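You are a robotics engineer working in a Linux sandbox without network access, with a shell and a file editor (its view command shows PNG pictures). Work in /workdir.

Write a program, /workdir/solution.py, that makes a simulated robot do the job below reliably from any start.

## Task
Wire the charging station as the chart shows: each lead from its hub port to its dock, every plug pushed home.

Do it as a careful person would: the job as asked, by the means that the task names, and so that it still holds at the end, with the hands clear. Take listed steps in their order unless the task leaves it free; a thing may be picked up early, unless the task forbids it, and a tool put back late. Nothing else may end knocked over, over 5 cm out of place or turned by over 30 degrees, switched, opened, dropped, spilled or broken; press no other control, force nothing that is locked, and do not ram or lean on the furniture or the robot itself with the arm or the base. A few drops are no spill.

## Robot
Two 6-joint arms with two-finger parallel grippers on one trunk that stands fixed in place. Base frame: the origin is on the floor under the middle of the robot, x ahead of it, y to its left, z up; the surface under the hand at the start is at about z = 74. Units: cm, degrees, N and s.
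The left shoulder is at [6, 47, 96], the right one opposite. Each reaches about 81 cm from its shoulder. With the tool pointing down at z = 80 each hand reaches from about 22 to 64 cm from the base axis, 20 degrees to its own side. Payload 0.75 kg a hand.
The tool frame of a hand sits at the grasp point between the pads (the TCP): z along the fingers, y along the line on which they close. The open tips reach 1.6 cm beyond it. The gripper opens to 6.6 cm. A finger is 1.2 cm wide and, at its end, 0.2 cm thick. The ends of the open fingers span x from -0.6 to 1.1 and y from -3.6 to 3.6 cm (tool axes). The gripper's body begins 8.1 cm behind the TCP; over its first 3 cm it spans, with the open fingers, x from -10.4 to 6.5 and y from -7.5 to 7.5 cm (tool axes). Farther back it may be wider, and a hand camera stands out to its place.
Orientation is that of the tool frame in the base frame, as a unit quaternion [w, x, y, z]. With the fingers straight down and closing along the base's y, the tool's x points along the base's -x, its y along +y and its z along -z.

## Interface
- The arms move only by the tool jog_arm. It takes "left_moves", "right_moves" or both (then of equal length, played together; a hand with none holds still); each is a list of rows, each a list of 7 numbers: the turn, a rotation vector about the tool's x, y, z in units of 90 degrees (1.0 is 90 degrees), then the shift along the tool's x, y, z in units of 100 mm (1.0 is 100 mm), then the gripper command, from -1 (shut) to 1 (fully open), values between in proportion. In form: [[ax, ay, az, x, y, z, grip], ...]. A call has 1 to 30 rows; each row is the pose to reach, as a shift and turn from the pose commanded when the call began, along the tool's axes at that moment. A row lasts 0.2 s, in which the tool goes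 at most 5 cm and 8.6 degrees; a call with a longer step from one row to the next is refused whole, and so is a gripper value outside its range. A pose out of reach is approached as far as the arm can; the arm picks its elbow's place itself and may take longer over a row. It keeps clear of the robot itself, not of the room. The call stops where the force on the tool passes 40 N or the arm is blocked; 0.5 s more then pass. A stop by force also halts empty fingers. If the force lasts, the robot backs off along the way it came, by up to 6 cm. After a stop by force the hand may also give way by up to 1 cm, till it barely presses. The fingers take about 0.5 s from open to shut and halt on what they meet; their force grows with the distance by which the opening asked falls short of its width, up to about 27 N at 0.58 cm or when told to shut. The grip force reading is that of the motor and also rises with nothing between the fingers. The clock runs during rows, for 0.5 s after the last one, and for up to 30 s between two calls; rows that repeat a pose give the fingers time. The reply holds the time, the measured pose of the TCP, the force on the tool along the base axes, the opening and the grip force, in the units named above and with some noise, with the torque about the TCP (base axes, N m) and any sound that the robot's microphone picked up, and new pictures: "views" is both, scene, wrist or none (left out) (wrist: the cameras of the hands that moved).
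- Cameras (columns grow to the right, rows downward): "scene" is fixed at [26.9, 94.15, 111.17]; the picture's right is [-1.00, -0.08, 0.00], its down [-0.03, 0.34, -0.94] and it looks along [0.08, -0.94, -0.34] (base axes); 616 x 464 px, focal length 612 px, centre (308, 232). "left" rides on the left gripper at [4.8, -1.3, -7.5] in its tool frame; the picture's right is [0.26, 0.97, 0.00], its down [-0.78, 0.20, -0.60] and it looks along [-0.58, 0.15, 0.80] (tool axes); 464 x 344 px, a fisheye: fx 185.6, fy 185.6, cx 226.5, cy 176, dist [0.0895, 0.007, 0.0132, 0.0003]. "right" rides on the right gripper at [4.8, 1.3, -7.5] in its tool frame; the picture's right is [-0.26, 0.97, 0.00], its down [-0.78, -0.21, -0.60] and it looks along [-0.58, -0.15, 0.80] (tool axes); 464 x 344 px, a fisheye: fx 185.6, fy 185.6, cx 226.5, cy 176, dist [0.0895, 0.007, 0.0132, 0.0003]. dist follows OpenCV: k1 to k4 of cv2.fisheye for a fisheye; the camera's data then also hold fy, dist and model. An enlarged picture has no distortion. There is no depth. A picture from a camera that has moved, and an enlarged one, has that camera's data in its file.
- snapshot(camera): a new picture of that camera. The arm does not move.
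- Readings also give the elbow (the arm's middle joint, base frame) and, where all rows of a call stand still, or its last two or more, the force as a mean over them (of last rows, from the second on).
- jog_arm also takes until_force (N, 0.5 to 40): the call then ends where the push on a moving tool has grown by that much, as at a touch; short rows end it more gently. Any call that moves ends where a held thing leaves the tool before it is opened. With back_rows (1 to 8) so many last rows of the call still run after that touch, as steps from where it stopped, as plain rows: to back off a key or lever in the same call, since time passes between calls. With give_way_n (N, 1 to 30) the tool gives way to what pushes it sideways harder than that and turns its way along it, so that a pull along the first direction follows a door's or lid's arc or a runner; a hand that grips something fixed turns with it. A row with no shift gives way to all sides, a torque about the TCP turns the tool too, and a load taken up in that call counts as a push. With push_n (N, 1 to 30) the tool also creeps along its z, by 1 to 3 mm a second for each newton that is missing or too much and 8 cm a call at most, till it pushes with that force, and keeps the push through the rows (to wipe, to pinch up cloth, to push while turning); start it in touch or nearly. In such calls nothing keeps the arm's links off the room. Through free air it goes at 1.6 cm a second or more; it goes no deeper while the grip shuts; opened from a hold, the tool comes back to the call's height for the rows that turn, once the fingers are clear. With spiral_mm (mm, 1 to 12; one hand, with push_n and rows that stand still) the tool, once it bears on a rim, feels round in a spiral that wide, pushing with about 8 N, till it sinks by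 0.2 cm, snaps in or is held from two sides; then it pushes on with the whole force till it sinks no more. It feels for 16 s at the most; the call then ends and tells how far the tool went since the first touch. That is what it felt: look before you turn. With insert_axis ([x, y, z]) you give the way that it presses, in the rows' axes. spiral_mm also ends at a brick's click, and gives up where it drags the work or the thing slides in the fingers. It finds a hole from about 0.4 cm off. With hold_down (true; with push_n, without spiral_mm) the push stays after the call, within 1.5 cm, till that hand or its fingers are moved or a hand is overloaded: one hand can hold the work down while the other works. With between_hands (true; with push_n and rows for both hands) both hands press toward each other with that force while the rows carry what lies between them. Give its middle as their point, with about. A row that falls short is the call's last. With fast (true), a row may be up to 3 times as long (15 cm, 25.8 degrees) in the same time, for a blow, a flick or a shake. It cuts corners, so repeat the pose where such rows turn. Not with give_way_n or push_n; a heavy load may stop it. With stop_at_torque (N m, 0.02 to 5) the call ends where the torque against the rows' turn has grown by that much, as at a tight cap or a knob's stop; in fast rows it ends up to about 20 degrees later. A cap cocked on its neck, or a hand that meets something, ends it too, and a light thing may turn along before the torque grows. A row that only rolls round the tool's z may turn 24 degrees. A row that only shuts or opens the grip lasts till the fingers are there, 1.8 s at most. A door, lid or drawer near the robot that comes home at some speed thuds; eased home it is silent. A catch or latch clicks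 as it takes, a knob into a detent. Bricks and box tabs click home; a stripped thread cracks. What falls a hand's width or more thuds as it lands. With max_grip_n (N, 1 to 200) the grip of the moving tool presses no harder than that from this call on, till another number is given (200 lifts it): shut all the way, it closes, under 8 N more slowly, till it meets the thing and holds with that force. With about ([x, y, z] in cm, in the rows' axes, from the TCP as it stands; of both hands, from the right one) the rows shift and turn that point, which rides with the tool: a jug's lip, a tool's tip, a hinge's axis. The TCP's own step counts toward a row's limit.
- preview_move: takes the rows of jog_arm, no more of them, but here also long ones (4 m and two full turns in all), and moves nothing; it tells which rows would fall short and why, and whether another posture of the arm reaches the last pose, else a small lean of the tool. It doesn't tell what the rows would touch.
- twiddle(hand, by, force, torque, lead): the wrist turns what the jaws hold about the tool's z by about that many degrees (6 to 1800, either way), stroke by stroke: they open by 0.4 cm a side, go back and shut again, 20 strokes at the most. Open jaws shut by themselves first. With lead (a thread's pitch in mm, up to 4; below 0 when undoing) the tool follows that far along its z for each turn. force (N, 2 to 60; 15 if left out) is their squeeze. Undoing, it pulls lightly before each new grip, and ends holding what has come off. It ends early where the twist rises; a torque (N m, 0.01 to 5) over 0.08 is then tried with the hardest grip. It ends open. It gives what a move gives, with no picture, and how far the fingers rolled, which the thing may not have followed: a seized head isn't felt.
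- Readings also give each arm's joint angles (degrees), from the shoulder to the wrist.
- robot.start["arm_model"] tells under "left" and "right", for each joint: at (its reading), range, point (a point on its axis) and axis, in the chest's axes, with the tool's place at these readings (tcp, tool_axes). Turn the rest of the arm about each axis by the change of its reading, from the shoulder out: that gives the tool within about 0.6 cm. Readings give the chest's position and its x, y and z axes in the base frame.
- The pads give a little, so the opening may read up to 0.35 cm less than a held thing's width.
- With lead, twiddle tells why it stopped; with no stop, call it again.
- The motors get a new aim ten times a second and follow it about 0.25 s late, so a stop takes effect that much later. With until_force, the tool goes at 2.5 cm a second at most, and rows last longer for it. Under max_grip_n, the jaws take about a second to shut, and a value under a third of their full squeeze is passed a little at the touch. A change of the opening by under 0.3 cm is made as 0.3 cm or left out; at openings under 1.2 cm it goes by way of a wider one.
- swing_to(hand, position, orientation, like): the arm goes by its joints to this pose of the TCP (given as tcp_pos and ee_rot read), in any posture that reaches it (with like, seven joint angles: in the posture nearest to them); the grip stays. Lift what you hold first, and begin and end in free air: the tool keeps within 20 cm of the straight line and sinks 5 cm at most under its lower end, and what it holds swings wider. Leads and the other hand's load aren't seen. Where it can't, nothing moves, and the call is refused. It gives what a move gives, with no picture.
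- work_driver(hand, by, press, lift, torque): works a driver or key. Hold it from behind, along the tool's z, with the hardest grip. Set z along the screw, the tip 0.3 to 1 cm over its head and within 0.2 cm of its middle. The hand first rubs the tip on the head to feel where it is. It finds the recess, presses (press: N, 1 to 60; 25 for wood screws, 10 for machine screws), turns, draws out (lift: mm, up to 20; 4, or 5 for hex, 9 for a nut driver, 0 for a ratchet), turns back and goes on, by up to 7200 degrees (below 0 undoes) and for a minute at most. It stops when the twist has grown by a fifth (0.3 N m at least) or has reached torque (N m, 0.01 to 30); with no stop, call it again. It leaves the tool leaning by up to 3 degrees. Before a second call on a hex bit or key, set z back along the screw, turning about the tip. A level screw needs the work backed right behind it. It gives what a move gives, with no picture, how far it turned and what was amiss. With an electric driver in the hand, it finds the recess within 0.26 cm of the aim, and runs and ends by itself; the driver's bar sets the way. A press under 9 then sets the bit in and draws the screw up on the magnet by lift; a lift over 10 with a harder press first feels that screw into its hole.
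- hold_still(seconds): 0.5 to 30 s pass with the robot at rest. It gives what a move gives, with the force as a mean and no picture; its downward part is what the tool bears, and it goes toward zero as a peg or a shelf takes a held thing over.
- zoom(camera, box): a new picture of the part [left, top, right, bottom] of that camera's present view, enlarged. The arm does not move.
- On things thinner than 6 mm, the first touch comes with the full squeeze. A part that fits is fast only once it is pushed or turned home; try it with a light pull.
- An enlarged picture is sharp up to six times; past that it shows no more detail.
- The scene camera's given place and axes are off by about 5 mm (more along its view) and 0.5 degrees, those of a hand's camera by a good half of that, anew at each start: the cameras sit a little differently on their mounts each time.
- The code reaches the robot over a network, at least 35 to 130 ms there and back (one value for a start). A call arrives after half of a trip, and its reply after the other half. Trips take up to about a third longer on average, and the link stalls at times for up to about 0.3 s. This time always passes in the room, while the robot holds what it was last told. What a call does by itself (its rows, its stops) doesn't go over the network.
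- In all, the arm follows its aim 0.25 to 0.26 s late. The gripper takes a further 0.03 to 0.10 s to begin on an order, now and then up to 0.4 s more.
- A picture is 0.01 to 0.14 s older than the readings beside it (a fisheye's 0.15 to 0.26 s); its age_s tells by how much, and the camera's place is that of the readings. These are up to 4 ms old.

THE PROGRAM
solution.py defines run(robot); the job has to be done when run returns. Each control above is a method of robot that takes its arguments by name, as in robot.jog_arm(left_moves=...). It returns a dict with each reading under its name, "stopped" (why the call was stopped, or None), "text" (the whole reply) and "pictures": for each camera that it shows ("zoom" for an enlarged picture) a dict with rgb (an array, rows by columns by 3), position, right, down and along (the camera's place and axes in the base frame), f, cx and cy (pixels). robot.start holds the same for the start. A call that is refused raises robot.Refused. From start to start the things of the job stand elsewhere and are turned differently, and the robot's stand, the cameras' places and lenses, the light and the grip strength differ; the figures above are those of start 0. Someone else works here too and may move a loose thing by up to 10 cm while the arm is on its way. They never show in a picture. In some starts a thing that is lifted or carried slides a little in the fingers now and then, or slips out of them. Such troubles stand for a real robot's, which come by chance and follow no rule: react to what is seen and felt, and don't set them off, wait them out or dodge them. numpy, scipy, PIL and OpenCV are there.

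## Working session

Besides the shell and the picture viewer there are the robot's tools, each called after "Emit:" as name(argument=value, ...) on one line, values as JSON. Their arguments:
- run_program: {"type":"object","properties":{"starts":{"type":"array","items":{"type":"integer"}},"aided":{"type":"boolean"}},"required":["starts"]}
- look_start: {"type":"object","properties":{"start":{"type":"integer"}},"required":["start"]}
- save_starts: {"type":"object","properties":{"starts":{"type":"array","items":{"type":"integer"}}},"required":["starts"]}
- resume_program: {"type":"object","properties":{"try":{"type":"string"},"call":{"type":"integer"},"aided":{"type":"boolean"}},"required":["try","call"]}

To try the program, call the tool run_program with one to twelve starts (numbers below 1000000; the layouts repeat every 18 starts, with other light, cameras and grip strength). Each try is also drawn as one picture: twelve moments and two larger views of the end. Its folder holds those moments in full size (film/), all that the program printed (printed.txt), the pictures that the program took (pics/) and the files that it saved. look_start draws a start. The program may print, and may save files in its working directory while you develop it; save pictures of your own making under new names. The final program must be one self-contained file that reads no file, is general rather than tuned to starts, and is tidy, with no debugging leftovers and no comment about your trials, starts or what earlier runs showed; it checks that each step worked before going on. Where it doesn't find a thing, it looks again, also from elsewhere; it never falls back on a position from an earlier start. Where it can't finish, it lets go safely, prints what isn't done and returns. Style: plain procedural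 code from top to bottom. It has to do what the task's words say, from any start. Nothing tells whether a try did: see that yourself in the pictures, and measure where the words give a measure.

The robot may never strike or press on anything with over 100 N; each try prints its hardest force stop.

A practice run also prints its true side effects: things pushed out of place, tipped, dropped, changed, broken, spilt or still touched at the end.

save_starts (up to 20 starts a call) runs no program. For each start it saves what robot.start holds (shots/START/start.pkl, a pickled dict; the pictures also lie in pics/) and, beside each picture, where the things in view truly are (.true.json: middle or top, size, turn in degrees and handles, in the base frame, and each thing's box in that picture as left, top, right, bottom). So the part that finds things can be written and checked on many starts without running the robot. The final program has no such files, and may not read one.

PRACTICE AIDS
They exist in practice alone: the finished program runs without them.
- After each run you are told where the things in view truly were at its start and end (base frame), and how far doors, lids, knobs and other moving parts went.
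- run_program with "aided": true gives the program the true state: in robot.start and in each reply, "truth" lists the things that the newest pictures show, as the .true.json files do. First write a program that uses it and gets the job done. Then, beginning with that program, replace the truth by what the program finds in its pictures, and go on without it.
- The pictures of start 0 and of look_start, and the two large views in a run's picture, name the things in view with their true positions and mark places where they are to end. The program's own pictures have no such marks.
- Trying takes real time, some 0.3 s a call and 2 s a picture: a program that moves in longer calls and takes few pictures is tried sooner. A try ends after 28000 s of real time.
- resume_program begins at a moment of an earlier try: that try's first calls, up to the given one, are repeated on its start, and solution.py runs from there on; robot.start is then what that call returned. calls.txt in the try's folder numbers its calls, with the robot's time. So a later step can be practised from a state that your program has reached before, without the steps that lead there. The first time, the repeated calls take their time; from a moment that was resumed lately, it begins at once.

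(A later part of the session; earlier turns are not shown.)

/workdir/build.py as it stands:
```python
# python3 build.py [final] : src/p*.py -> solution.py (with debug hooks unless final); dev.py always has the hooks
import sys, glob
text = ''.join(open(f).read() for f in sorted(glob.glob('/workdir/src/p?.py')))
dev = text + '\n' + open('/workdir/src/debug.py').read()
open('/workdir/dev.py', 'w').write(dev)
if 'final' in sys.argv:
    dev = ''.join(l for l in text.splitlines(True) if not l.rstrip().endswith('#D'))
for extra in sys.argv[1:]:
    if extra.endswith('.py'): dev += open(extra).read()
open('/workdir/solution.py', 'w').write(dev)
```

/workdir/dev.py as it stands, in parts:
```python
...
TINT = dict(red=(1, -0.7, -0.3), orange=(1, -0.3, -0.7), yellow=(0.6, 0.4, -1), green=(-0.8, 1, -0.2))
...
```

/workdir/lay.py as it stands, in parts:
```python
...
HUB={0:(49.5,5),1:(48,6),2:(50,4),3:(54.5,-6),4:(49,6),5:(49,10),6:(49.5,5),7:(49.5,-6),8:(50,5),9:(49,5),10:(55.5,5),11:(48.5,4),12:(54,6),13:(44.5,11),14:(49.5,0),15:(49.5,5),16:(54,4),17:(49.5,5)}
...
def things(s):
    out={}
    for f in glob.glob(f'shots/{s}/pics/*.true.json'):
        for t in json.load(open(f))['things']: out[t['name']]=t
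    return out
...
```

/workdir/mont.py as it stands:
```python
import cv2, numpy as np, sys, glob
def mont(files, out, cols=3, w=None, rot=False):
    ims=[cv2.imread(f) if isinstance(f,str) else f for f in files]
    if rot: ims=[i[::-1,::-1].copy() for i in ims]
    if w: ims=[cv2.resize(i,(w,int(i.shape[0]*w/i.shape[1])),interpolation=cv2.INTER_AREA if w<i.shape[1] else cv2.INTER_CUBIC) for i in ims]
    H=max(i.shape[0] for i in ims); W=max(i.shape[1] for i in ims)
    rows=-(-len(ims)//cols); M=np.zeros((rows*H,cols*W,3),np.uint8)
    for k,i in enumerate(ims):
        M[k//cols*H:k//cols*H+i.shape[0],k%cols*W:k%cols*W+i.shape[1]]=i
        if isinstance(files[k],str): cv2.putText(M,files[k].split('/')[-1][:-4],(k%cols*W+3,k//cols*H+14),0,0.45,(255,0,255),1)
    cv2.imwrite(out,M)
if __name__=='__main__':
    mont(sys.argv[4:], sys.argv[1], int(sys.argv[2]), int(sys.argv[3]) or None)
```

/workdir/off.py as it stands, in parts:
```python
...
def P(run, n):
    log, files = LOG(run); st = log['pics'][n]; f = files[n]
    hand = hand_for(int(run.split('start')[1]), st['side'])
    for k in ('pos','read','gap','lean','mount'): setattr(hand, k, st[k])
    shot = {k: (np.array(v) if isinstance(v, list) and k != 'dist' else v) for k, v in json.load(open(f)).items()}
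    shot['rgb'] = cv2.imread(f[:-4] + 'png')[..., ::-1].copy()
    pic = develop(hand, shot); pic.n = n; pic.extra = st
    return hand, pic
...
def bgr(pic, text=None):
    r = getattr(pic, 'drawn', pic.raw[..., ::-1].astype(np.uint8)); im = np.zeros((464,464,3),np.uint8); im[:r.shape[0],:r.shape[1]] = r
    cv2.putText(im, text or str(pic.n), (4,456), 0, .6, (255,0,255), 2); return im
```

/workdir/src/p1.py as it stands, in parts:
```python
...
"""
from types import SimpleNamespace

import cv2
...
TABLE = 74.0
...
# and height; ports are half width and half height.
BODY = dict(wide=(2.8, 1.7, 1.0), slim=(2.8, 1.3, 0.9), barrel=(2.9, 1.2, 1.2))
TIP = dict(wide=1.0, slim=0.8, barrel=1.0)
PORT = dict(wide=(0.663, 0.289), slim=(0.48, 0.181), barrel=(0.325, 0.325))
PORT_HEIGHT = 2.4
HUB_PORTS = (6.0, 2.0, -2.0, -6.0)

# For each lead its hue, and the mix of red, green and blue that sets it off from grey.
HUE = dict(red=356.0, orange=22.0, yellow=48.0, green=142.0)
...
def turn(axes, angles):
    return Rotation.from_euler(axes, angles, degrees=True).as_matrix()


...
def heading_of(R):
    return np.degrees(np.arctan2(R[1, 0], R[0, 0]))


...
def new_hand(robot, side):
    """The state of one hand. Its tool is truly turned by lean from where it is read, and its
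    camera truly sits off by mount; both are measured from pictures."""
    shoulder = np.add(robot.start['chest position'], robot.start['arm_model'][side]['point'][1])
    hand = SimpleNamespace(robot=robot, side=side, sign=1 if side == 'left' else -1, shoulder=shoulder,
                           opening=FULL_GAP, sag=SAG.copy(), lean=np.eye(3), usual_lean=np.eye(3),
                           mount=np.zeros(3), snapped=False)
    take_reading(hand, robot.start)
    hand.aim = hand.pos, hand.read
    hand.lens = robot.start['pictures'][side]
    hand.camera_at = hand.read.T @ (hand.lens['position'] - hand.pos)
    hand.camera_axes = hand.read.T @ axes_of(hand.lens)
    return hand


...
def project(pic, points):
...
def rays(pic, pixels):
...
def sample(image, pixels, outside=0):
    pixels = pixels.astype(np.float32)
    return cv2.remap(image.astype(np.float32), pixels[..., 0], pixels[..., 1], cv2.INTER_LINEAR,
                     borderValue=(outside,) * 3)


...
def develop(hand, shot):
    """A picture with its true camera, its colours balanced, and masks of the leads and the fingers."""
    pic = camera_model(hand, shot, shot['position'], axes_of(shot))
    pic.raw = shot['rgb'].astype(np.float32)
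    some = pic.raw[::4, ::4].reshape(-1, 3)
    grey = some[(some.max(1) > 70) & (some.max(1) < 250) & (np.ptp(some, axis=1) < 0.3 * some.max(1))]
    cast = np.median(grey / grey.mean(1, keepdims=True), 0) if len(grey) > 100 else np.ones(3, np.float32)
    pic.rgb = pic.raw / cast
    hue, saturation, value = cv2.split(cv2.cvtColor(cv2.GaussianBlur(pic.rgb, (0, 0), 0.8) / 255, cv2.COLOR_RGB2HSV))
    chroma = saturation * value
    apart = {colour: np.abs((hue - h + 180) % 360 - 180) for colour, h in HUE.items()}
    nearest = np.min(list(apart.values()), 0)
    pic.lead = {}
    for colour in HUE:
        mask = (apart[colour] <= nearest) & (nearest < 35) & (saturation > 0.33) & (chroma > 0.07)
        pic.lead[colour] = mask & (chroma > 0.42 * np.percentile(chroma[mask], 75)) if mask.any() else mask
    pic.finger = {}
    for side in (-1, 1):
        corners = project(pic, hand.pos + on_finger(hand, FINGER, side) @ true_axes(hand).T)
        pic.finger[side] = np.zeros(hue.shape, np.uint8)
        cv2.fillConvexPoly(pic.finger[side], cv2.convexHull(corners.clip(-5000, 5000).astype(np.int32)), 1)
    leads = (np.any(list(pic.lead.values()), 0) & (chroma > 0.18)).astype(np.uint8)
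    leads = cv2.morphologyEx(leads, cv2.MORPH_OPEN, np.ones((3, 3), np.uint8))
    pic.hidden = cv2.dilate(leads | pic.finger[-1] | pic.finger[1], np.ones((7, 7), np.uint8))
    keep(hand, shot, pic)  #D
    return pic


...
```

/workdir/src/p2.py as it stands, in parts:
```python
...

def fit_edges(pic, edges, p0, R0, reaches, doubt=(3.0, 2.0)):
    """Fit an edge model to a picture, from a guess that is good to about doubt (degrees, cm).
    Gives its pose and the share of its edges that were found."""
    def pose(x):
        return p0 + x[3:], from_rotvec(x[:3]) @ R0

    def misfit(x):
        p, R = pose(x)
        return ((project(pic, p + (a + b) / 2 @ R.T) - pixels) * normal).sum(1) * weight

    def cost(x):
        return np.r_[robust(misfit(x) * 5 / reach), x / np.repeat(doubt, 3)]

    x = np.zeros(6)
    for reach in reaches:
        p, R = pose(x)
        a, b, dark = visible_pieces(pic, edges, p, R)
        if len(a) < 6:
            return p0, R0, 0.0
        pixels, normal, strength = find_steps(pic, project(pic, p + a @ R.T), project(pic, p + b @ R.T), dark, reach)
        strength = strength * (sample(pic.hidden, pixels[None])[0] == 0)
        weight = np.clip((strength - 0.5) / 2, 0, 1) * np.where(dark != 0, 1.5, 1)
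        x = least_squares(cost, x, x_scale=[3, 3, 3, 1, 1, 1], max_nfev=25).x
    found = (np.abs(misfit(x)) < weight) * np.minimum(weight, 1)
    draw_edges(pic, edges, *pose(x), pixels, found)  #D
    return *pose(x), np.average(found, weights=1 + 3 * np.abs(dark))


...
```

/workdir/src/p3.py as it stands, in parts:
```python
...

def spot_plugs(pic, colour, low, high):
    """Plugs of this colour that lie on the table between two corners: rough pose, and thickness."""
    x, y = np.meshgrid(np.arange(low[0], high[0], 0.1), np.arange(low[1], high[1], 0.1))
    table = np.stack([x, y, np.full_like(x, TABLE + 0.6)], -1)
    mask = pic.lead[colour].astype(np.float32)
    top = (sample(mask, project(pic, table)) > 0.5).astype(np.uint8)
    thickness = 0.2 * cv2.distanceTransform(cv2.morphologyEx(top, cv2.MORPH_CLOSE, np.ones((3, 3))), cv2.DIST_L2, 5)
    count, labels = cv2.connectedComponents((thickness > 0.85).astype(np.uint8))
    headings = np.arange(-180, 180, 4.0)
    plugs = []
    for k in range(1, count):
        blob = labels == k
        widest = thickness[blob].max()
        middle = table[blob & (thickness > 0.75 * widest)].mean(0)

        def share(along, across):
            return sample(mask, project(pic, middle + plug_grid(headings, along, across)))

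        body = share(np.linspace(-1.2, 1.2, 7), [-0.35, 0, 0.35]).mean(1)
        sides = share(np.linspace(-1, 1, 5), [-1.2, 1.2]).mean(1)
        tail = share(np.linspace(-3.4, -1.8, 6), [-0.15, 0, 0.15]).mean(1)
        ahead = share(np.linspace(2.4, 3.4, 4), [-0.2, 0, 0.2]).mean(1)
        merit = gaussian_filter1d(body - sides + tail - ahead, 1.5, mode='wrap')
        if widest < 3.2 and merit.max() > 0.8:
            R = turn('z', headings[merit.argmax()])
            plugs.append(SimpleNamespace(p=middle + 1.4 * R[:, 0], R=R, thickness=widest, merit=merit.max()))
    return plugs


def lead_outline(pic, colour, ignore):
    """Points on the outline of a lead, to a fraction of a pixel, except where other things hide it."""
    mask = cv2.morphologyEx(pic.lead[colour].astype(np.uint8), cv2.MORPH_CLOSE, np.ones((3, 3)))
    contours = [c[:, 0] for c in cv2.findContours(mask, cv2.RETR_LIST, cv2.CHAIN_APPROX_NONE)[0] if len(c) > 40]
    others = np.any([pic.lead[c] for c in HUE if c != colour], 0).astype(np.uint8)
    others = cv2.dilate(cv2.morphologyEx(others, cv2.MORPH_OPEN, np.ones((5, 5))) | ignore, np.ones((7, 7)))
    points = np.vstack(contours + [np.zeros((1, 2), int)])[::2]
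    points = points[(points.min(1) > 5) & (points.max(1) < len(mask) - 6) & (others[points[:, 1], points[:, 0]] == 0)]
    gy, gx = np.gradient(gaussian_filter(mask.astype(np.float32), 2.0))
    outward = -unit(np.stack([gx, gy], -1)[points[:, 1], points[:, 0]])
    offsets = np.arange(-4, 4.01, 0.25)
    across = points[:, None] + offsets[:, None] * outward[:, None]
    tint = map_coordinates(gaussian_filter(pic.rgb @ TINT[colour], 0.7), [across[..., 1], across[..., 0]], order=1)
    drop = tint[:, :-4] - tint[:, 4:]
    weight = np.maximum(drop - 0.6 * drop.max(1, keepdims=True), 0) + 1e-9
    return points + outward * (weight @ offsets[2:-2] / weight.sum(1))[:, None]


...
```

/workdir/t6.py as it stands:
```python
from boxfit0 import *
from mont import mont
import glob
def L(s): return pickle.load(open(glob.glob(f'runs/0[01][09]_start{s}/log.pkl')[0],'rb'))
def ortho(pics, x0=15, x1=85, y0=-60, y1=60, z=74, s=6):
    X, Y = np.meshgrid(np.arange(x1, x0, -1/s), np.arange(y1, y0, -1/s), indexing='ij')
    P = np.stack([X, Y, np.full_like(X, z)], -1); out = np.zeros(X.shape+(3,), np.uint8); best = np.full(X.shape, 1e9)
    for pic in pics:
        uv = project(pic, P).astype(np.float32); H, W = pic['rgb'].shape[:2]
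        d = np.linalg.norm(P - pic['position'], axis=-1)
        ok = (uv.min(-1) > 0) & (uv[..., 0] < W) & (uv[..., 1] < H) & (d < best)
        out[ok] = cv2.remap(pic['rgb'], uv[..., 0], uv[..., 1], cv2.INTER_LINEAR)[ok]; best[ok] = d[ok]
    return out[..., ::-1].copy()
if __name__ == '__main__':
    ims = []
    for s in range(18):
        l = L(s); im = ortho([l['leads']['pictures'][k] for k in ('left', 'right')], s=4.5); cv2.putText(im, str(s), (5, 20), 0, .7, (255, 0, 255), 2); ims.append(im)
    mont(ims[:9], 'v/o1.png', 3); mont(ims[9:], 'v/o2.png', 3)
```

View /workdir/v/a.png

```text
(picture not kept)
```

```bash
cd /workdir && grep "  port\|RESULT\|MISS" runs/022_start0/notes.txt | cut -c1-140; sed -n '68,93p;126,150p;482,517p' runs/022_start0/notes.txt | grep -v "fits\|guesses" | cut -c1-140
```

```text
   port [0.31 0.61 0.12] [ 0.6 -1.6  0. ] [0.15, 0.07] 16.4 [-0.32 -0.08  0.11]
   port [0.39 0.63 0.11] [ 0.7 -0.   0.6] [0.2, 0.08] 15.6 [-0.4  -0.1   0.12]
   RESULT green wide left stuck [-0.43  0.02  0.12]
   port [0.27 0.5  0.13] [ 0.3 -1.5 -0.2] [0.17, 0.07] 14.9 [-0.28 -0.06  0.1 ]
   port [0.39 0.46 0.18] [ 0.1 -1.8 -0.7] [0.17, 0.06] 14.0 [-0.39 -0.1   0.12]
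   RESULT green wide left stuck [-0.49  0.05  0.14]
   port [0.3  0.47 0.1 ] [ 0.4 -1.5 -0.1] [0.17, 0.07] 15.5 [-0.3  -0.07  0.1 ]
   port [0.3  0.47 0.13] [ 0.1 -1.6 -0.9] [0.17, 0.05] 14.0 [-0.3  -0.07  0.1 ]
   RESULT green wide left snap [0.35 0.42 0.17]
   port [0.1  0.28 0.1 ] [ 0.6 -0.1 -0.2] [0.38, 0.38] 16.1 [-0.1  -0.02  0.07]
   port [-0.03 -0.01  0.01] [0.2 0.1 0.7] [0.29, 0.29] 15.6 [ 0.03  0.01 -0.01]
   RESULT green slim left stuck [1.05 0.03 1.01]
   port [ 0.04  0.13 -0.01] [ 0.6 -0.1 -0.2] [0.38, 0.38] 15.1 [-0.04  0.    0.04]
   port [-0.01 -0.05  0.02] [0.1 0.1 0.3] [0.28, 0.28] 14.0 [0.01 0.01 0.02]
   RESULT green slim left snap [ 0.14 -0.02 -0.01]
   port [-0.   -0.35  0.32] [-0.7 -0.5 -0.3] [0.2, 0.07] 18.1 [0.01 0.02 0.02]
   port [ 0.04 -0.34  0.34] [-0.3 -0.6  0.3] [0.16, 0.05] 15.8 [-0.04 -0.02  0.06]
   MISS red wide left [-0.8   0.07  0.04]
   port [ 0.02 -0.39  0.39] [-0.4 -0.6  0.1] [0.15, 0.08] 14.8 [-0.02 -0.01  0.04]
   MISS red wide left [-0.77  0.   -0.28]
   port [ 0.03 -0.35  0.36] [-0.4 -0.6  0. ] [0.14, 0.07] 17.1 [-0.03  0.05  0.04]
   MISS red wide left [-0.8  -0.02  0.03]
   port [ 0.   -0.36  0.37] [-0.7 -0.5 -0.3] [0.17, 0.09] 14.7 [ 0.   -0.04  0.03]
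   MISS red wide left [-0.79 -0.01 -0.21]
   port [ 0.04 -0.35  0.33] [-0.5 -0.5 -0.1] [0.17, 0.06] 14.1 [-0.04 -0.05  0.04]
   MISS red wide left [-0.76  0.18 -0.14]
   port [ 0.03 -0.36  0.37] [-0.6 -0.5 -0.3] [0.14, 0.09] 14.2 [-0.03  0.03  0.03]
   MISS red wide left [-0.74 -0.07 -0.24]
   port [ 0.04 -0.36  0.33] [-0.4 -0.5  0. ] [0.14, 0.05] 14.8 [-0.04 -0.04  0.03]
   MISS red wide left [-0.76 -0.12  0.12]
   port [ 0.02 -0.38  0.37] [-0.4 -0.5 -0.1] [0.15, 0.06] 14.2 [-0.01 -0.02  0.03]
   MISS red wide left [-0.79 -0.16 -0.4 ]
   port [0.33 0.43 0.02] [ 0.5 -0.1  0.2] [0.18, 0.14] 13.3 [-0.33 -0.06  0.11]
   port [0.31 0.38 0.06] [ 0.6 -0.3  0.4] [0.19, 0.11] 11.4 [-0.31 -0.04  0.11]
   RESULT red wide left snap [0.27 0.35 0.1 ]
   port [ 0.27  0.42 -0.03] [ 0.7 -0.2  0.3] [0.16, 0.15] 12.6 [-0.27 -0.05  0.1 ]
   port [ 0.26  0.43 -0.01] [ 0.6 -0.5  0.1] [0.16, 0.12] 9.3 [-0.27 -0.06  0.11]
   RESULT yellow wide left stuck [-0.61 -0.1   0.14]
   port [ 0.27  0.39 -0.04] [0.6 0.1 0.3] [0.15, 0.15] 11.4 [-0.28 -0.03  0.1 ]
   port [ 0.26  0.38 -0.02] [ 0.6 -0.2  0.2] [0.16, 0.12] 8.8 [-0.26 -0.02  0.12]
   RESULT yellow wide left snap [0.18 0.31 0.05]
   port [-0.14  0.6   0.85] [ 0.3 -0.5  0.2] [0.07, 0.06] 1.5 [ 0.13  0.1  -0.05]
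   port [0.03 0.28 0.6 ] [-0.7 -0.5  0.4] [0.11, 0.06] 1.3 [-0.03 -0.11 -0.03]
   RESULT orange wide left stuck [-0.5  -0.01 -0.08]
   port [0.6  0.58 0.49] [ 0.9 -0.3 -0.4] [0.34, 0.17] 16.8 [-0.6   0.06  0.18]
   port [ 0.16 -0.13 -0.11] [ 0.4 -1.9  1.2] [0.22, 0.22] 18.4 [-0.15  0.03  0.04]
   MISS orange slim right [-0.54  0.07 -0.01]
   port [ 0.01 -0.07 -0.06] [ 0.5 -1.3 -1. ] [0.36, 0.36] 15.2 [-0.01  0.   -0.  ]
   RESULT orange slim right snap [ 0.15 -0.07 -0.13]
JOB the green lead in hub port 1 136.8
   inspect green wide [0.13 0.24 0.15] 0.48 [-0.9  -0.21 -0.02] 2.6 0.26
route left 35 direct [48.5 11.7 75.2] -2
   near [48.68 11.73 75.26] [ 1.  1. -2.] 7.6 0.88
   grip 1.6 1.6 0.02
   down [ 0.04  0.08 -0.01] [-1.1  1.4  1.2]
   held [-1.14  0.    2.36] [ 0.2 35.6  0.3] 5.6 0.84 1.59 26.5
   held [-1.16  0.    2.37] [-0.  35.7  0.1] 3.9 0.79 1.59 27.2
   port [0.3  0.47 0.1 ] [ 0.4 -1.5 -0.1] [0.17, 0.07] 15.5 [-0.3  -0.07  0.1 ]
   held [-1.16  0.02  2.35] [ 0.  35.9  0.1] 3.9 0.78 1.59 27.8
   port [0.3  0.47 0.13] [ 0.1 -1.6 -0.9] [0.17, 0.05] 14.0 [-0.3  -0.07  0.1 ]
      at 1.1 [-2.01  0.01  0.09]
      at 0.6 [-1.67  0.04  0.01]
      at 0.3 [-1.34  0.02 -0.04]
      at 0.12 [-1.08  0.03 -0.03]
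      f 3 [-0.51  0.4   0.1 ] [-2.3  1.2 -0.6]
      f 6 [-0.35  0.44  0.11] [-5.6  2.3  0.3] 1.59
      f 10 [-0.25  0.41  0.1 ] [-10.1   1.7   0.3] 1.59
      f 13 [-0.15  0.42  0.11] [-10.4   1.5  -1.5] 1.59
      f 16 [-0.1   0.42  0.11] [-14.3   3.1  -1.9] 1.59
      f 19 [0.01 0.45 0.11] [-15.2   0.9  -4.8] 1.59
   >> 167.4 ['heard: snap']
      f 22 [0.35 0.42 0.17] [-13.9  -1.1  -5.8] 1.59
   RESULT green wide left snap [0.35 0.42 0.17]
JOB the green lead in its dock 211.5
   inspect green slim [ 0.05 -0.21 -0.06] 0.83 [-0.39  0.   -0.  ] 0.4 0.06
route left 15 direct [47.8 40.7 74.1] 31
   near [47.88 40.86 74.31] [ 1. -1. 31.] 8.8 0.8
   grip 1.6 1.6 0.0
   down [ 0.01 -0.03  0.09] [-4.5  1.1  7.1]
   held [-1.4   0.02  1.74] [-0.5 14.2 -0. ] 5.0 0.56 1.2 26.8
   held [-1.33  0.01  1.75] [-0.2 14.5 -0. ] 4.9 0.64 1.2 26.2
   port [ 0.04  0.13 -0.01] [ 0.6 -0.1 -0.2] [0.38, 0.38] 15.1 [-0.04  0.    0.04]
   held [-1.33  0.01  1.74] [-0.2 14.7 -0.1] 5.2 0.48 1.2 27.3
   port [-0.01 -0.05  0.02] [0.1 0.1 0.3] [0.28, 0.28] 14.0 [0.01 0.01 0.02]
      at 1.1 [-1.91  0.03 -0.1 ]
      at 0.6 [-1.34  0.06  0.05]
      at 0.3 [-1.05  0.   -0.01]
      at 0.12 [-0.94 -0.15 -0.01]
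      f 3 [-0.65  0.1   0.04] [-1.7  0.7 -1.1]
      f 6 [-0.44  0.12  0.03] [-5.  -0.8 -1.1] 1.2
      f 10 [-0.3   0.03  0.03] [-10.9  -1.2  -1. ] 1.2
      f 13 [-0.23  0.01  0.02] [-12.6  -0.9  -3.3] 1.2
      f 16 [-0.01 -0.02  0.01] [-13.    0.1  -4.7] 1.2
   >> 240.4 ['heard: snap']
      f 19 [ 0.14 -0.02 -0.01] [-19.7   0.3  -3.9] 1.2
   RESULT green slim left snap [ 0.14 -0.02 -0.01]
JOB the orange lead in its dock 817.1
route right 40 direct [43.  -3.8 75.1] -19
   near [42.77 -3.85 75.11] [  1.  -3. -19.] 8.9 1.0
   grip 1.6 1.6 0.0
   down [ 0.02 -0.16  0.08] [-1.3 -3.1  4.6]
   held [-0.97  0.02  2.52] [ 0.2 37.8  0.4] 4.2 0.8 1.2 27.1
   held [-0.97  0.01  2.51] [ 0.1 38.   0.3] 4.5 0.98 1.2 27.2
   port [0.6  0.58 0.49] [ 0.9 -0.3 -0.4] [0.34, 0.17] 16.8 [-0.6   0.06  0.18]
   held [-0.97  0.01  2.52] [ 0.1 37.9  0.3] 4.5 0.97 1.2 26.9
   port [ 0.16 -0.13 -0.11] [ 0.4 -1.9  1.2] [0.22, 0.22] 18.4 [-0.15  0.03  0.04]
      at 1.1 [-1.99 -0.06  0.01]
      at 0.6 [-1.37  0.02 -0.03]
      at 0.3 [-0.98 -0.08  0.03]
      at 0.12 [-0.87  0.06 -0.01]
      f 3 [-0.54  0.    0.1 ] [-4.3  0.2  1.9]
      f 6 [-0.54  0.05  0.03] [-11.1  -1.8   4.1] 1.2
      f 10 [-0.54  0.07 -0.01] [-16.8  -1.7   5.5] 1.2
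   MISS orange slim right [-0.54  0.07 -0.01]
   held [-1.01  0.03  2.55] [-0.  37.3  0.2] 4.6 1.0 1.2 26.7
   port [ 0.01 -0.07 -0.06] [ 0.5 -1.3 -1. ] [0.36, 0.36] 15.2 [-0.01  0.   -0.  ]
      at 1.1 [-1.78  0.03 -0.36]
      at 0.6 [-1.14  0.1  -0.12]
      at 0.3 [-0.84 -0.08 -0.11]
      at 0.12 [-0.65 -0.13 -0.1 ]
      f 3 [-0.47 -0.05 -0.08] [-5.5 -1.   1. ]
      f 6 [-0.43 -0.05 -0.08] [-11.6  -2.8   4.2] 1.2
      f 10 [-0.35 -0.03 -0.11] [-15.7  -3.8   1.9] 1.2
      f 13 [-0.26 -0.1  -0.11] [-17.4  -4.    2.5] 1.2
      f 16 [-0.11 -0.1  -0.12] [-18.9  -2.8   2.1] 1.2
   >> 864.7 ['heard: snap']
      f 19 [ 0.15 -0.07 -0.13] [-21.4  -2.8   0.9] 1.2
   RESULT orange slim right snap [ 0.15 -0.07 -0.13]
   inspect orange slim [-0.47 -0.65 -0.41] 0.71 [ 0.07  0.03 -0.03] 11.3 1.0
```

```bash
cd /workdir && cat > u6.py <<'E'
from off import *
run='022_start0'; ims=[]
for n,c in ((87,'red'),(46,'green'),(67,'red'),(20,'green'),(20,'orange'),(107,'yellow')):
    hand,pic=P(run,n)
    rgb=cv2.GaussianBlur(pic.rgb,(0,0),0.8)
    h,s,v=cv2.split(cv2.cvtColor(rgb/255,cv2.COLOR_RGB2HSV))
    t=rgb@np.float32(TINT[c])
    ims+=[bgr(pic), cv2.applyColorMap((t*2.5).clip(0,255).astype(np.uint8),cv2.COLORMAP_JET), cv2.applyColorMap((s*255).clip(0,255).astype(np.uint8),cv2.COLORMAP_JET), cv2.cvtColor(pic.lead[c].astype(np.uint8)*255,cv2.COLOR_GRAY2BGR)]
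mont(ims,'v/a.png',8,200)
E
python3 u6.py
```

```text
(no output)
```

View /workdir/v/a.png

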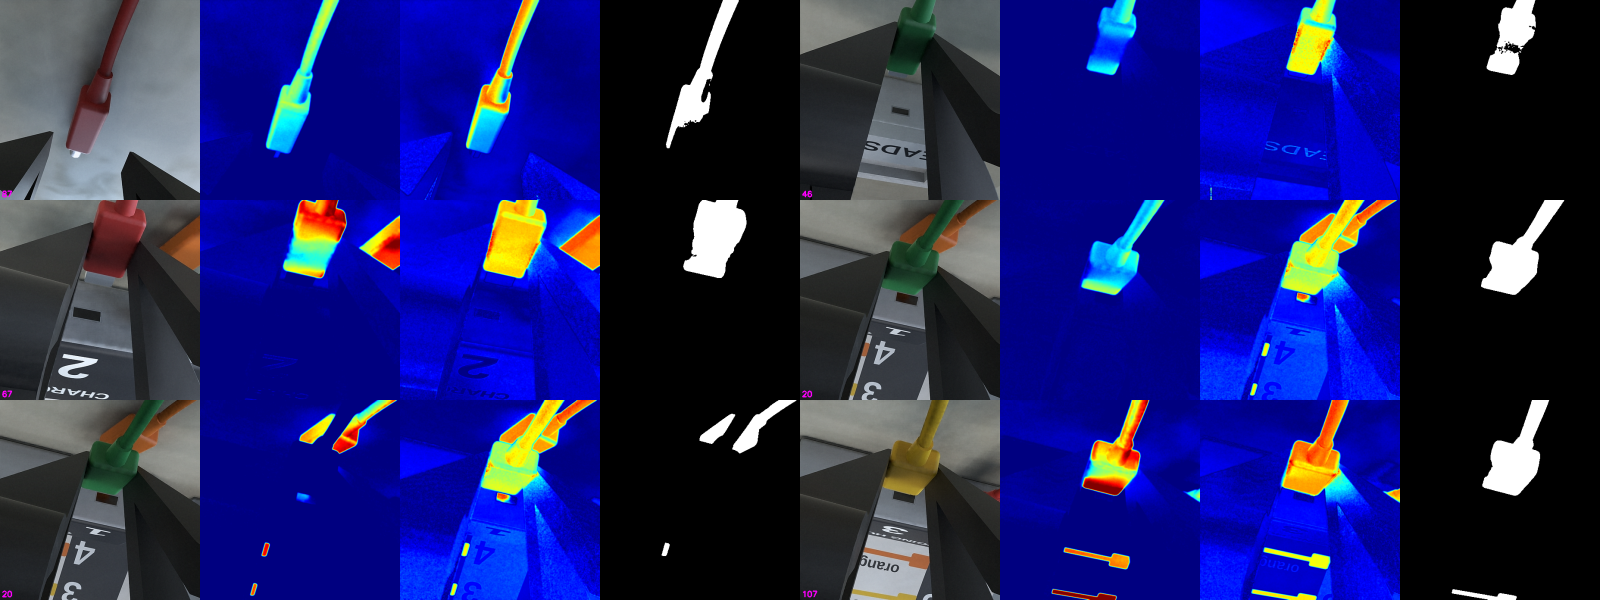

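```bash
cd /workdir && cat > u7.py <<'E'
from lay import *
PORTS={'green wide':6,'red wide':2,'yellow wide':-2,'orange wide':-6,'green slim':35,'yellow barrel':20,'red barrel':-20,'orange slim':-35}
def path(port,mate_rear):
    a=port-[3.8,0]; half=(mate_rear-a)/2; depth=np.sqrt(max(2*(40/np.pi)**2-half@half,25))
    t=np.linspace(0,np.pi,30)[:,None]
    return np.vstack([port,a+half*(1-np.cos(t))-[depth,0]*np.sin(t)]), 2*np.linalg.norm(half)
for s in range(18):
    T=things(s); hx,hy=HUB[s]
    loose={n:(np.array(T[n+' plug']['centre'][:2])-[hx,hy],np.radians(T[n+' plug']['yaw']+90)) for n in PORTS}
    out=[]
    while loose:
        def cost(n):
            m=[k for k in PORTS if k!=n and k.split()[0]==n.split()[0]][0]
            port=np.array([0.,PORTS[n]])
            rear=loose[m][0]-2.4*np.array([np.cos(loose[m][1]),np.sin(loose[m][1])]) if m in loose else np.array([-3.8,PORTS[m]])
            pts,ch=path(port,rear)
            ds={k:np.linalg.norm((pts[:16] if k==m else pts)-v[0],axis=1).min() for k,v in loose.items() if k!=n}
            k=min(ds,key=ds.get) if ds else None
            return sum(np.exp(-(d/4.5)**2) for d in ds.values())+0.004*np.linalg.norm(port-loose[n][0])+max(ch-38,0)/20, k, ds.get(k,99), ch
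        n=min(loose,key=lambda n:cost(n)[0]); c,k,d,ch=cost(n)
        sh=lambda n:n[0]+n.split()[1][0]
        out.append(sh(n)+(f'[{sh(k)} {d:.1f}]' if d<5 else '')+(f'<{ch:.0f}>' if ch>38 else '')); del loose[n]
    print(s,' '.join(out))
E
python3 u7.py
```

```text
0 gs[rw 3.3] ow[os 2.3] rw[gw 4.7]<40> gw rb os[yw 3.0] yw<42> yb
1 ow gw os yw rw[gs 4.1] rb gs yb
2 ow gw rw gs[rb 4.3] os[yw 3.5] yw<39> rb yb
3 ow rb[os 4.4]<39> gw[rw 1.8] gs[rw 2.1] yb<46> os[yw 3.3] rw yw
4 gw ow gs[rw 2.5] rw<43> yb<50> yw os rb
5 ow gw gs[rw 4.5] rw<43> rb yb<48> yw os
6 ow[gw 2.5] gw[gs 1.1] gs[rw 3.3] rw<45> rb yb<49> yw os
7 ow gw rw<42> gs os[yb 2.5] yw yb rb
8 ow gw os yw rw[gs 3.2]<39> rb gs yb
9 gw ow[yw 4.4] yw[os 4.3] os[yb 1.3] gs[rb 2.2] rw yb rb
10 ow gw yw<41> os gs[rw 3.3] yb rw<42> rb
11 os<43> ow gw yw rw[gs 1.9] rb gs yb
12 ow gw rw gs[rb 3.8] os[yw 4.1] rb yw<40> yb
13 gs[rw 4.2] ow[os 3.3] gw rw rb os[yw 1.8] yw<45> yb
14 gw ow gs rw rb os[yw 2.6] yw<42> yb
15 ow gw[rw 4.9] rw yw[os 4.9] yb[gs 3.6] os rb gs
16 gw[ow 3.0] rw[gs 4.4]<41> rb gs[ow 3.0] ow[os 0.9] os[yw 0.5] yw<43> yb
17 gw ow rw yw os[yb 4.5] rb gs yb
```

```bash
cd /workdir
cat > u8.py <<'E'
from t6 import *
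from lay import HUB
ims=[]
for s in range(18):
    l=L(s); hx,hy=HUB[s]
    im=ortho([l['leads']['pictures'][k] for k in ('left','right')],x0=hx-36,x1=hx+12,y0=hy-70,y1=hy+70,s=3.8)
    for d in (-52,52): cv2.line(im,(int((70-d)*3.8),0),(int((70-d)*3.8),200),(255,0,0),1)
    cv2.putText(im,str(s),(5,20),0,.7,(255,0,255),2); ims.append(im)
mont(ims,'v/a.png',3,532)
E
python3 u8.py
```

```text
(no output)
```

View /workdir/v/a.png

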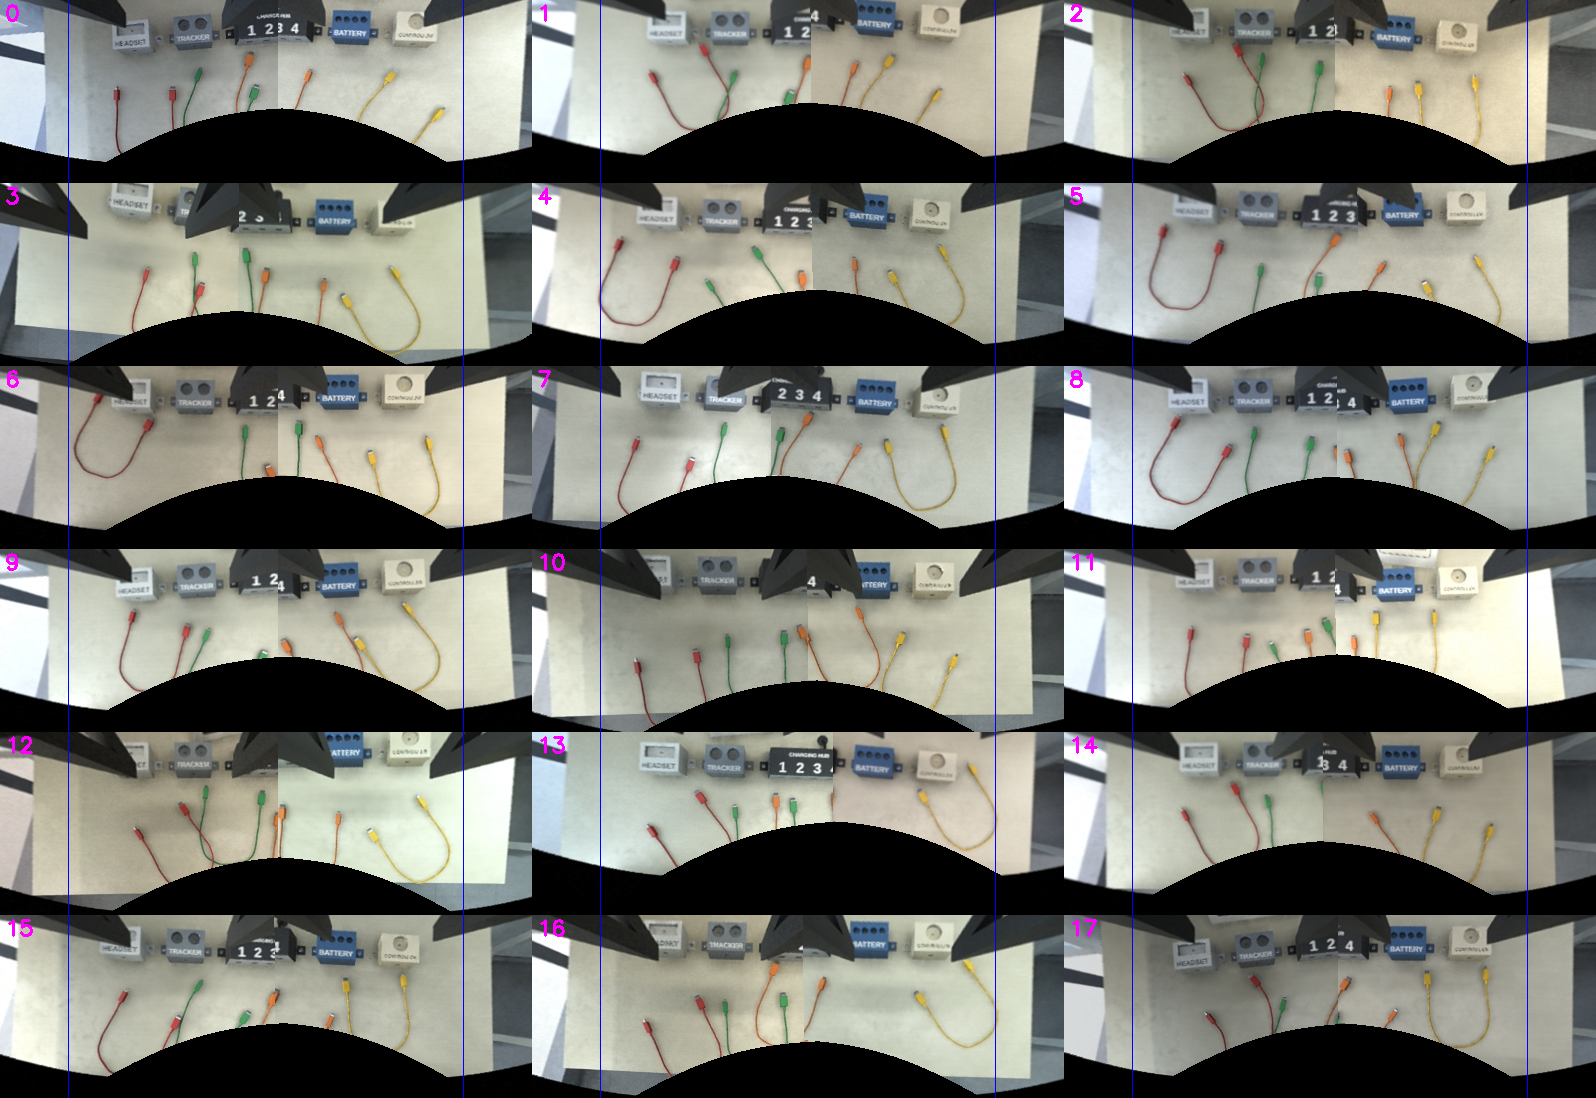

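```bash
cd /workdir && cp -r src src_v1 && python3 - <<'E'
import re
def sub(f,a,b,n=1):
    s=open(f).read(); assert s.count(a)>=1,(f,a); open(f,'w').write(s.replace(a,b) if n==0 else s.replace(a,b,n))
sub('src/p1.py',"barrel=(2.9, 1.2, 1.2))\nTIP = dict(wide=1.0, slim=0.8, barrel=1.0)","barrel=(2.8, 1.15, 1.15))\nTIP = dict(wide=0.9, slim=0.6, barrel=1.0)")
sub('src/p1.py',"PORT_HEIGHT = 2.4\n","PORT_HEIGHT = 2.4\nFACE = 0.1\n")
sub('src/p1.py',"from types import SimpleNamespace\n","from itertools import product\nfrom types import SimpleNamespace\n")
sub('src/p1.py',"mount=np.zeros(3), snapped=False)","mount=np.zeros(3), snapped=False, row_x=50.0)")
sub('src/p1.py',"""        mask = (apart[colour] <= nearest) & (nearest < 35) & (saturation > 0.33) & (chroma > 0.07)
        pic.lead[colour] = mask & (chroma > 0.42 * np.percentile(chroma[mask], 75)) if mask.any() else mask
""","""        mask = (apart[colour] <= nearest) & (nearest < 35) & (saturation > 0.2) & (chroma > 0.035)
        vivid = chroma[mask & (saturation > 0.4) & (chroma > 0.08)]
        usual = np.percentile(vivid, 75) if len(vivid) > 30 else 0.4
        pic.lead[colour] = mask & (saturation + chroma / usual > 0.82)
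""")
sub('src/p2.py',"""        strength = strength * (sample(pic.hidden, pixels[None])[0] == 0)
        weight = np.clip((strength - 0.5) / 2, 0, 1) * np.where(dark != 0, 1.5, 1)
""","""        seen = sample(pic.hidden, pixels[None], 1)[0] == 0
        weight = np.clip((strength - 0.5) / 2, 0, 1) * np.where(dark != 0, 1.5, 1) * seen
""")
sub('src/p2.py',"return *pose(x), np.average(found, weights=1 + 3 * np.abs(dark))","return *pose(x), np.average(found, weights=(1 + 3 * np.abs(dark)) * np.where(seen, 1, unseen))")
sub('src/p2.py',"def fit_edges(pic, edges, p0, R0, reaches, doubt=(3.0, 2.0)):","def fit_edges(pic, edges, p0, R0, reaches, doubt=(3.0, 2.0), unseen=1.0):")
sub('src/p2.py',"Gives its pose and the share of its edges that were found.","Gives its pose and the share of its edges that were found, in which hidden ones weigh unseen.")
s=open('src/p3.py').read()
a=s.index('def spot_plugs'); b=s.index('def lead_outline')
s=s[:a]+'''def plug_pattern(pixels_of, kind, heading):
    """A plug's shape in a picture, in weights that sum to 1 over the plug and to -1 over a rim round it."""
    def drawn(points):
        return np.round(16 * pixels_of(np.array(points) @ turn('z', heading).T)).astype(np.int32)

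    shape = np.zeros((81, 81), np.uint8)
    corners = np.array(list(product((-0.5, 0.5), repeat=3))) * (np.array(BODY[kind]) - 0.25)
    cv2.fillConvexPoly(shape, cv2.convexHull(drawn(corners)), 1, shift=4)
    cv2.line(shape, *drawn([(-1.4, 0, 0), (-2.9, 0, 0)]), 1, 4, shift=4)
    rim = cv2.dilate(shape, cv2.getStructuringElement(cv2.MORPH_ELLIPSE, (11, 11))) - cv2.dilate(shape, np.ones((3, 3)))
    cv2.line(rim, *drawn([(-2.0, 0, 0), (-3.5, 0, 0)]), 0, 9, shift=4)
    return (shape / shape.sum() - rim / rim.sum()).astype(np.float32)


def match_plug(pic, belief, middle, kinds):
    """The plug that best explains a patch of colour: its rough pose, and how well each kind matches there."""
    centre, zoom = project(pic, middle), 10 * np.linalg.norm(middle - pic.at) / pic.f
    offsets = np.stack(np.meshgrid(np.arange(-55, 56), np.arange(-55, 56)), -1)
    patch = sample(belief, centre + offsets / zoom, 0.4)
    headings = np.arange(-180, 180, 6)
    scores = np.array([[cv2.matchTemplate(patch, plug_pattern(lambda points: 40 + zoom * (project(pic, middle + points) - centre), kind, heading), cv2.TM_CCORR)
                        for heading in headings] for kind in kinds])
    _, k, row, column = np.unravel_index(scores.argmax(), scores.shape)
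    ray = rays(pic, centre + np.array([column - 15, row - 15]) / zoom)
    R = turn('z', headings[k])
    middle = pic.at + ray * (middle[2] - pic.at[2]) / ray[2]
    return SimpleNamespace(p=middle + 1.4 * R[:, 0], R=R, middle=middle, match=dict(zip(kinds, scores.max((1, 2, 3)))),
                           score=scores.max(), distance=np.linalg.norm(middle - pic.at))


def distinct(spots, apart):
    """The best of each group of spots that lie together, best first."""
    kept = []
    for spot in sorted(spots, key=lambda spot: 0.003 * spot.distance - spot.score):
        if all(np.linalg.norm(spot.middle - other.middle) > apart for other in kept):
            kept.append(spot)
    return kept


def spot_plugs(pic, job, low, high, level=TABLE + 0.5):
    """What looks like a plug of the job's lead, between two corners of a level plane."""
    x, y = np.meshgrid(np.arange(low[0], high[0], 0.1), np.arange(low[1], high[1], 0.1))
    plane = np.stack([x, y, np.full_like(x, level)], -1)
    own = pic.lead[job.colour]
    belief = np.where(own, 1, 0.4 * np.any([*pic.lead.values(), *pic.finger.values()], 0))
    top = cv2.morphologyEx((sample(own, project(pic, plane)) > 0.5).astype(np.uint8), cv2.MORPH_CLOSE, np.ones((3, 3)))
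    thickness = 0.2 * cv2.distanceTransform(top, cv2.DIST_L2, 5)
    spots = []
    while thickness.max() > 0.8 and len(spots) < 8:
        thickest = plane[np.unravel_index(thickness.argmax(), thickness.shape)]
        spots.append(match_plug(pic, belief, thickest, (job.kind, job.mate.kind)))
        for done, radius in ((thickest, 1.2), (spots[-1].middle, 2.5)):
            thickness[np.linalg.norm(plane - done, axis=2) < radius] = 0
    return distinct([spot for spot in spots if spot.score > 0.55], 2.0)


'''+s[b:]
open('src/p3.py','w').write(s)
E
python3 build.py; cat > u9.py <<'E'
from off import *
import sys
run='022_start0'; ims=[]
KIND=dict(red='barrel',yellow='barrel',green='slim',orange='slim')
def J(c): 
    return SimpleNamespace(colour=c,kind='wide',mate=SimpleNamespace(kind=KIND[c]))
for n in (15,16,119,120,127,128,176,177):
    hand,pic=P(run,n); im=bgr(pic); t=time.time()
    for c in HUE:
        sp=spot_plugs(pic,J(c),(18,hand.pos[1]-35),(57,hand.pos[1]+35))
        print(n,c,[(s.middle[:2].round(1).tolist(),round(heading_of(s.R)),[round(float(v),2) for v in s.match.values()]) for s in sp])
    print(round(time.time()-t,1))
E
python3 u9.py
```

```text
15 red [([37.4, 29.5], -6, [0.9, 0.62]), ([38.8, 44.1], -6, [0.63, 0.76])]
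15 orange [([44.6, 8.5], -24, [0.82, 0.6]), ([38.9, -6.5], -24, [0.84, 0.63])]
15 yellow []
15 green [([35.7, 8.1], -24, [0.9, 0.77]), ([42.0, 22.3], -24, [0.64, 0.79])]
1.8
16 red []
16 orange [([40.0, -5.5], -24, [0.74, 0.86]), ([45.3, 7.4], -24, [0.83, 0.77])]
16 yellow [([40.4, -26.7], -36, [0.93, 0.65]), ([31.2, -39.1], -36, [0.8, 0.9])]
16 green [([37.1, 7.5], -24, [0.76, 0.8])]
0.8
119 red [([37.6, 42.7], 78, [0.55, 0.74]), ([46.4, 3.1], -18, [0.55, 0.57])]
119 orange [([39.0, -6.6], -24, [0.83, 0.58]), ([44.6, 9.2], -18, [0.71, 0.81])]
119 yellow [([42.7, -1.0], 6, [0.47, 0.58]), ([33.0, -4.0], -150, [0.46, 0.56])]
119 green [([48.5, 38.1], 0, [0.68, 0.82])]
2.4
120 red [([48.2, 5.5], -6, [0.74, 0.64])]
120 orange [([39.9, -5.4], -24, [0.8, 0.89]), ([45.4, 7.5], -30, [0.74, 0.68])]
120 yellow [([31.0, -31.3], -84, [0.78, 0.9]), ([48.2, 1.6], 0, [0.72, 0.58])]
120 green []
1.1
127 red [([37.6, 42.7], 78, [0.53, 0.72]), ([47.3, 3.3], -6, [0.64, 0.54])]
127 orange [([44.6, 9.2], -18, [0.72, 0.82]), ([39.1, -6.5], -24, [0.83, 0.61]), ([36.7, -5.6], -24, [0.45, 0.57])]
127 yellow [([34.9, 2.1], 6, [0.85, 0.67]), ([46.8, -1.6], -18, [0.55, 0.55])]
127 green [([48.4, 38.1], 0, [0.69, 0.83])]
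2.7
128 red [([48.2, 5.4], -6, [0.76, 0.62])]
128 orange [([40.1, -5.5], -24, [0.78, 0.89]), ([45.4, 7.5], -30, [0.72, 0.67])]
128 yellow [([36.3, 2.4], 6, [0.8, 0.89]), ([48.2, 1.5], 0, [0.75, 0.59])]
128 green []
0.8
176 red [([48.1, 28.6], 36, [0.66, 0.84]), ([47.1, 3.2], -6, [0.56, 0.52])]
176 orange [([38.9, -6.7], -24, [0.84, 0.63]), ([47.1, -5.1], -18, [0.63, 0.51]), ([35.6, 4.8], 126, [0.5, 0.58]), ([38.4, 1.5], -48, [0.46, 0.56])]
176 yellow [([35.7, 0.1], 24, [0.87, 0.73])]
176 green [([48.5, -8.2], -18, [0.74, 0.65]), ([48.3, 37.5], 12, [0.58, 0.71])]
3.6
177 red [([48.2, 5.5], 0, [0.84, 0.76])]
177 orange [([40.0, -5.5], -24, [0.81, 0.91]), ([47.1, -2.1], -30, [0.6, 0.7]), ([38.1, 4.4], 138, [0.46, 0.56])]
177 yellow [([37.1, 0.9], 24, [0.81, 0.9]), ([48.1, 1.8], 0, [0.64, 0.67])]
177 green [([48.8, -0.5], -18, [0.56, 0.56])]
2.1
```

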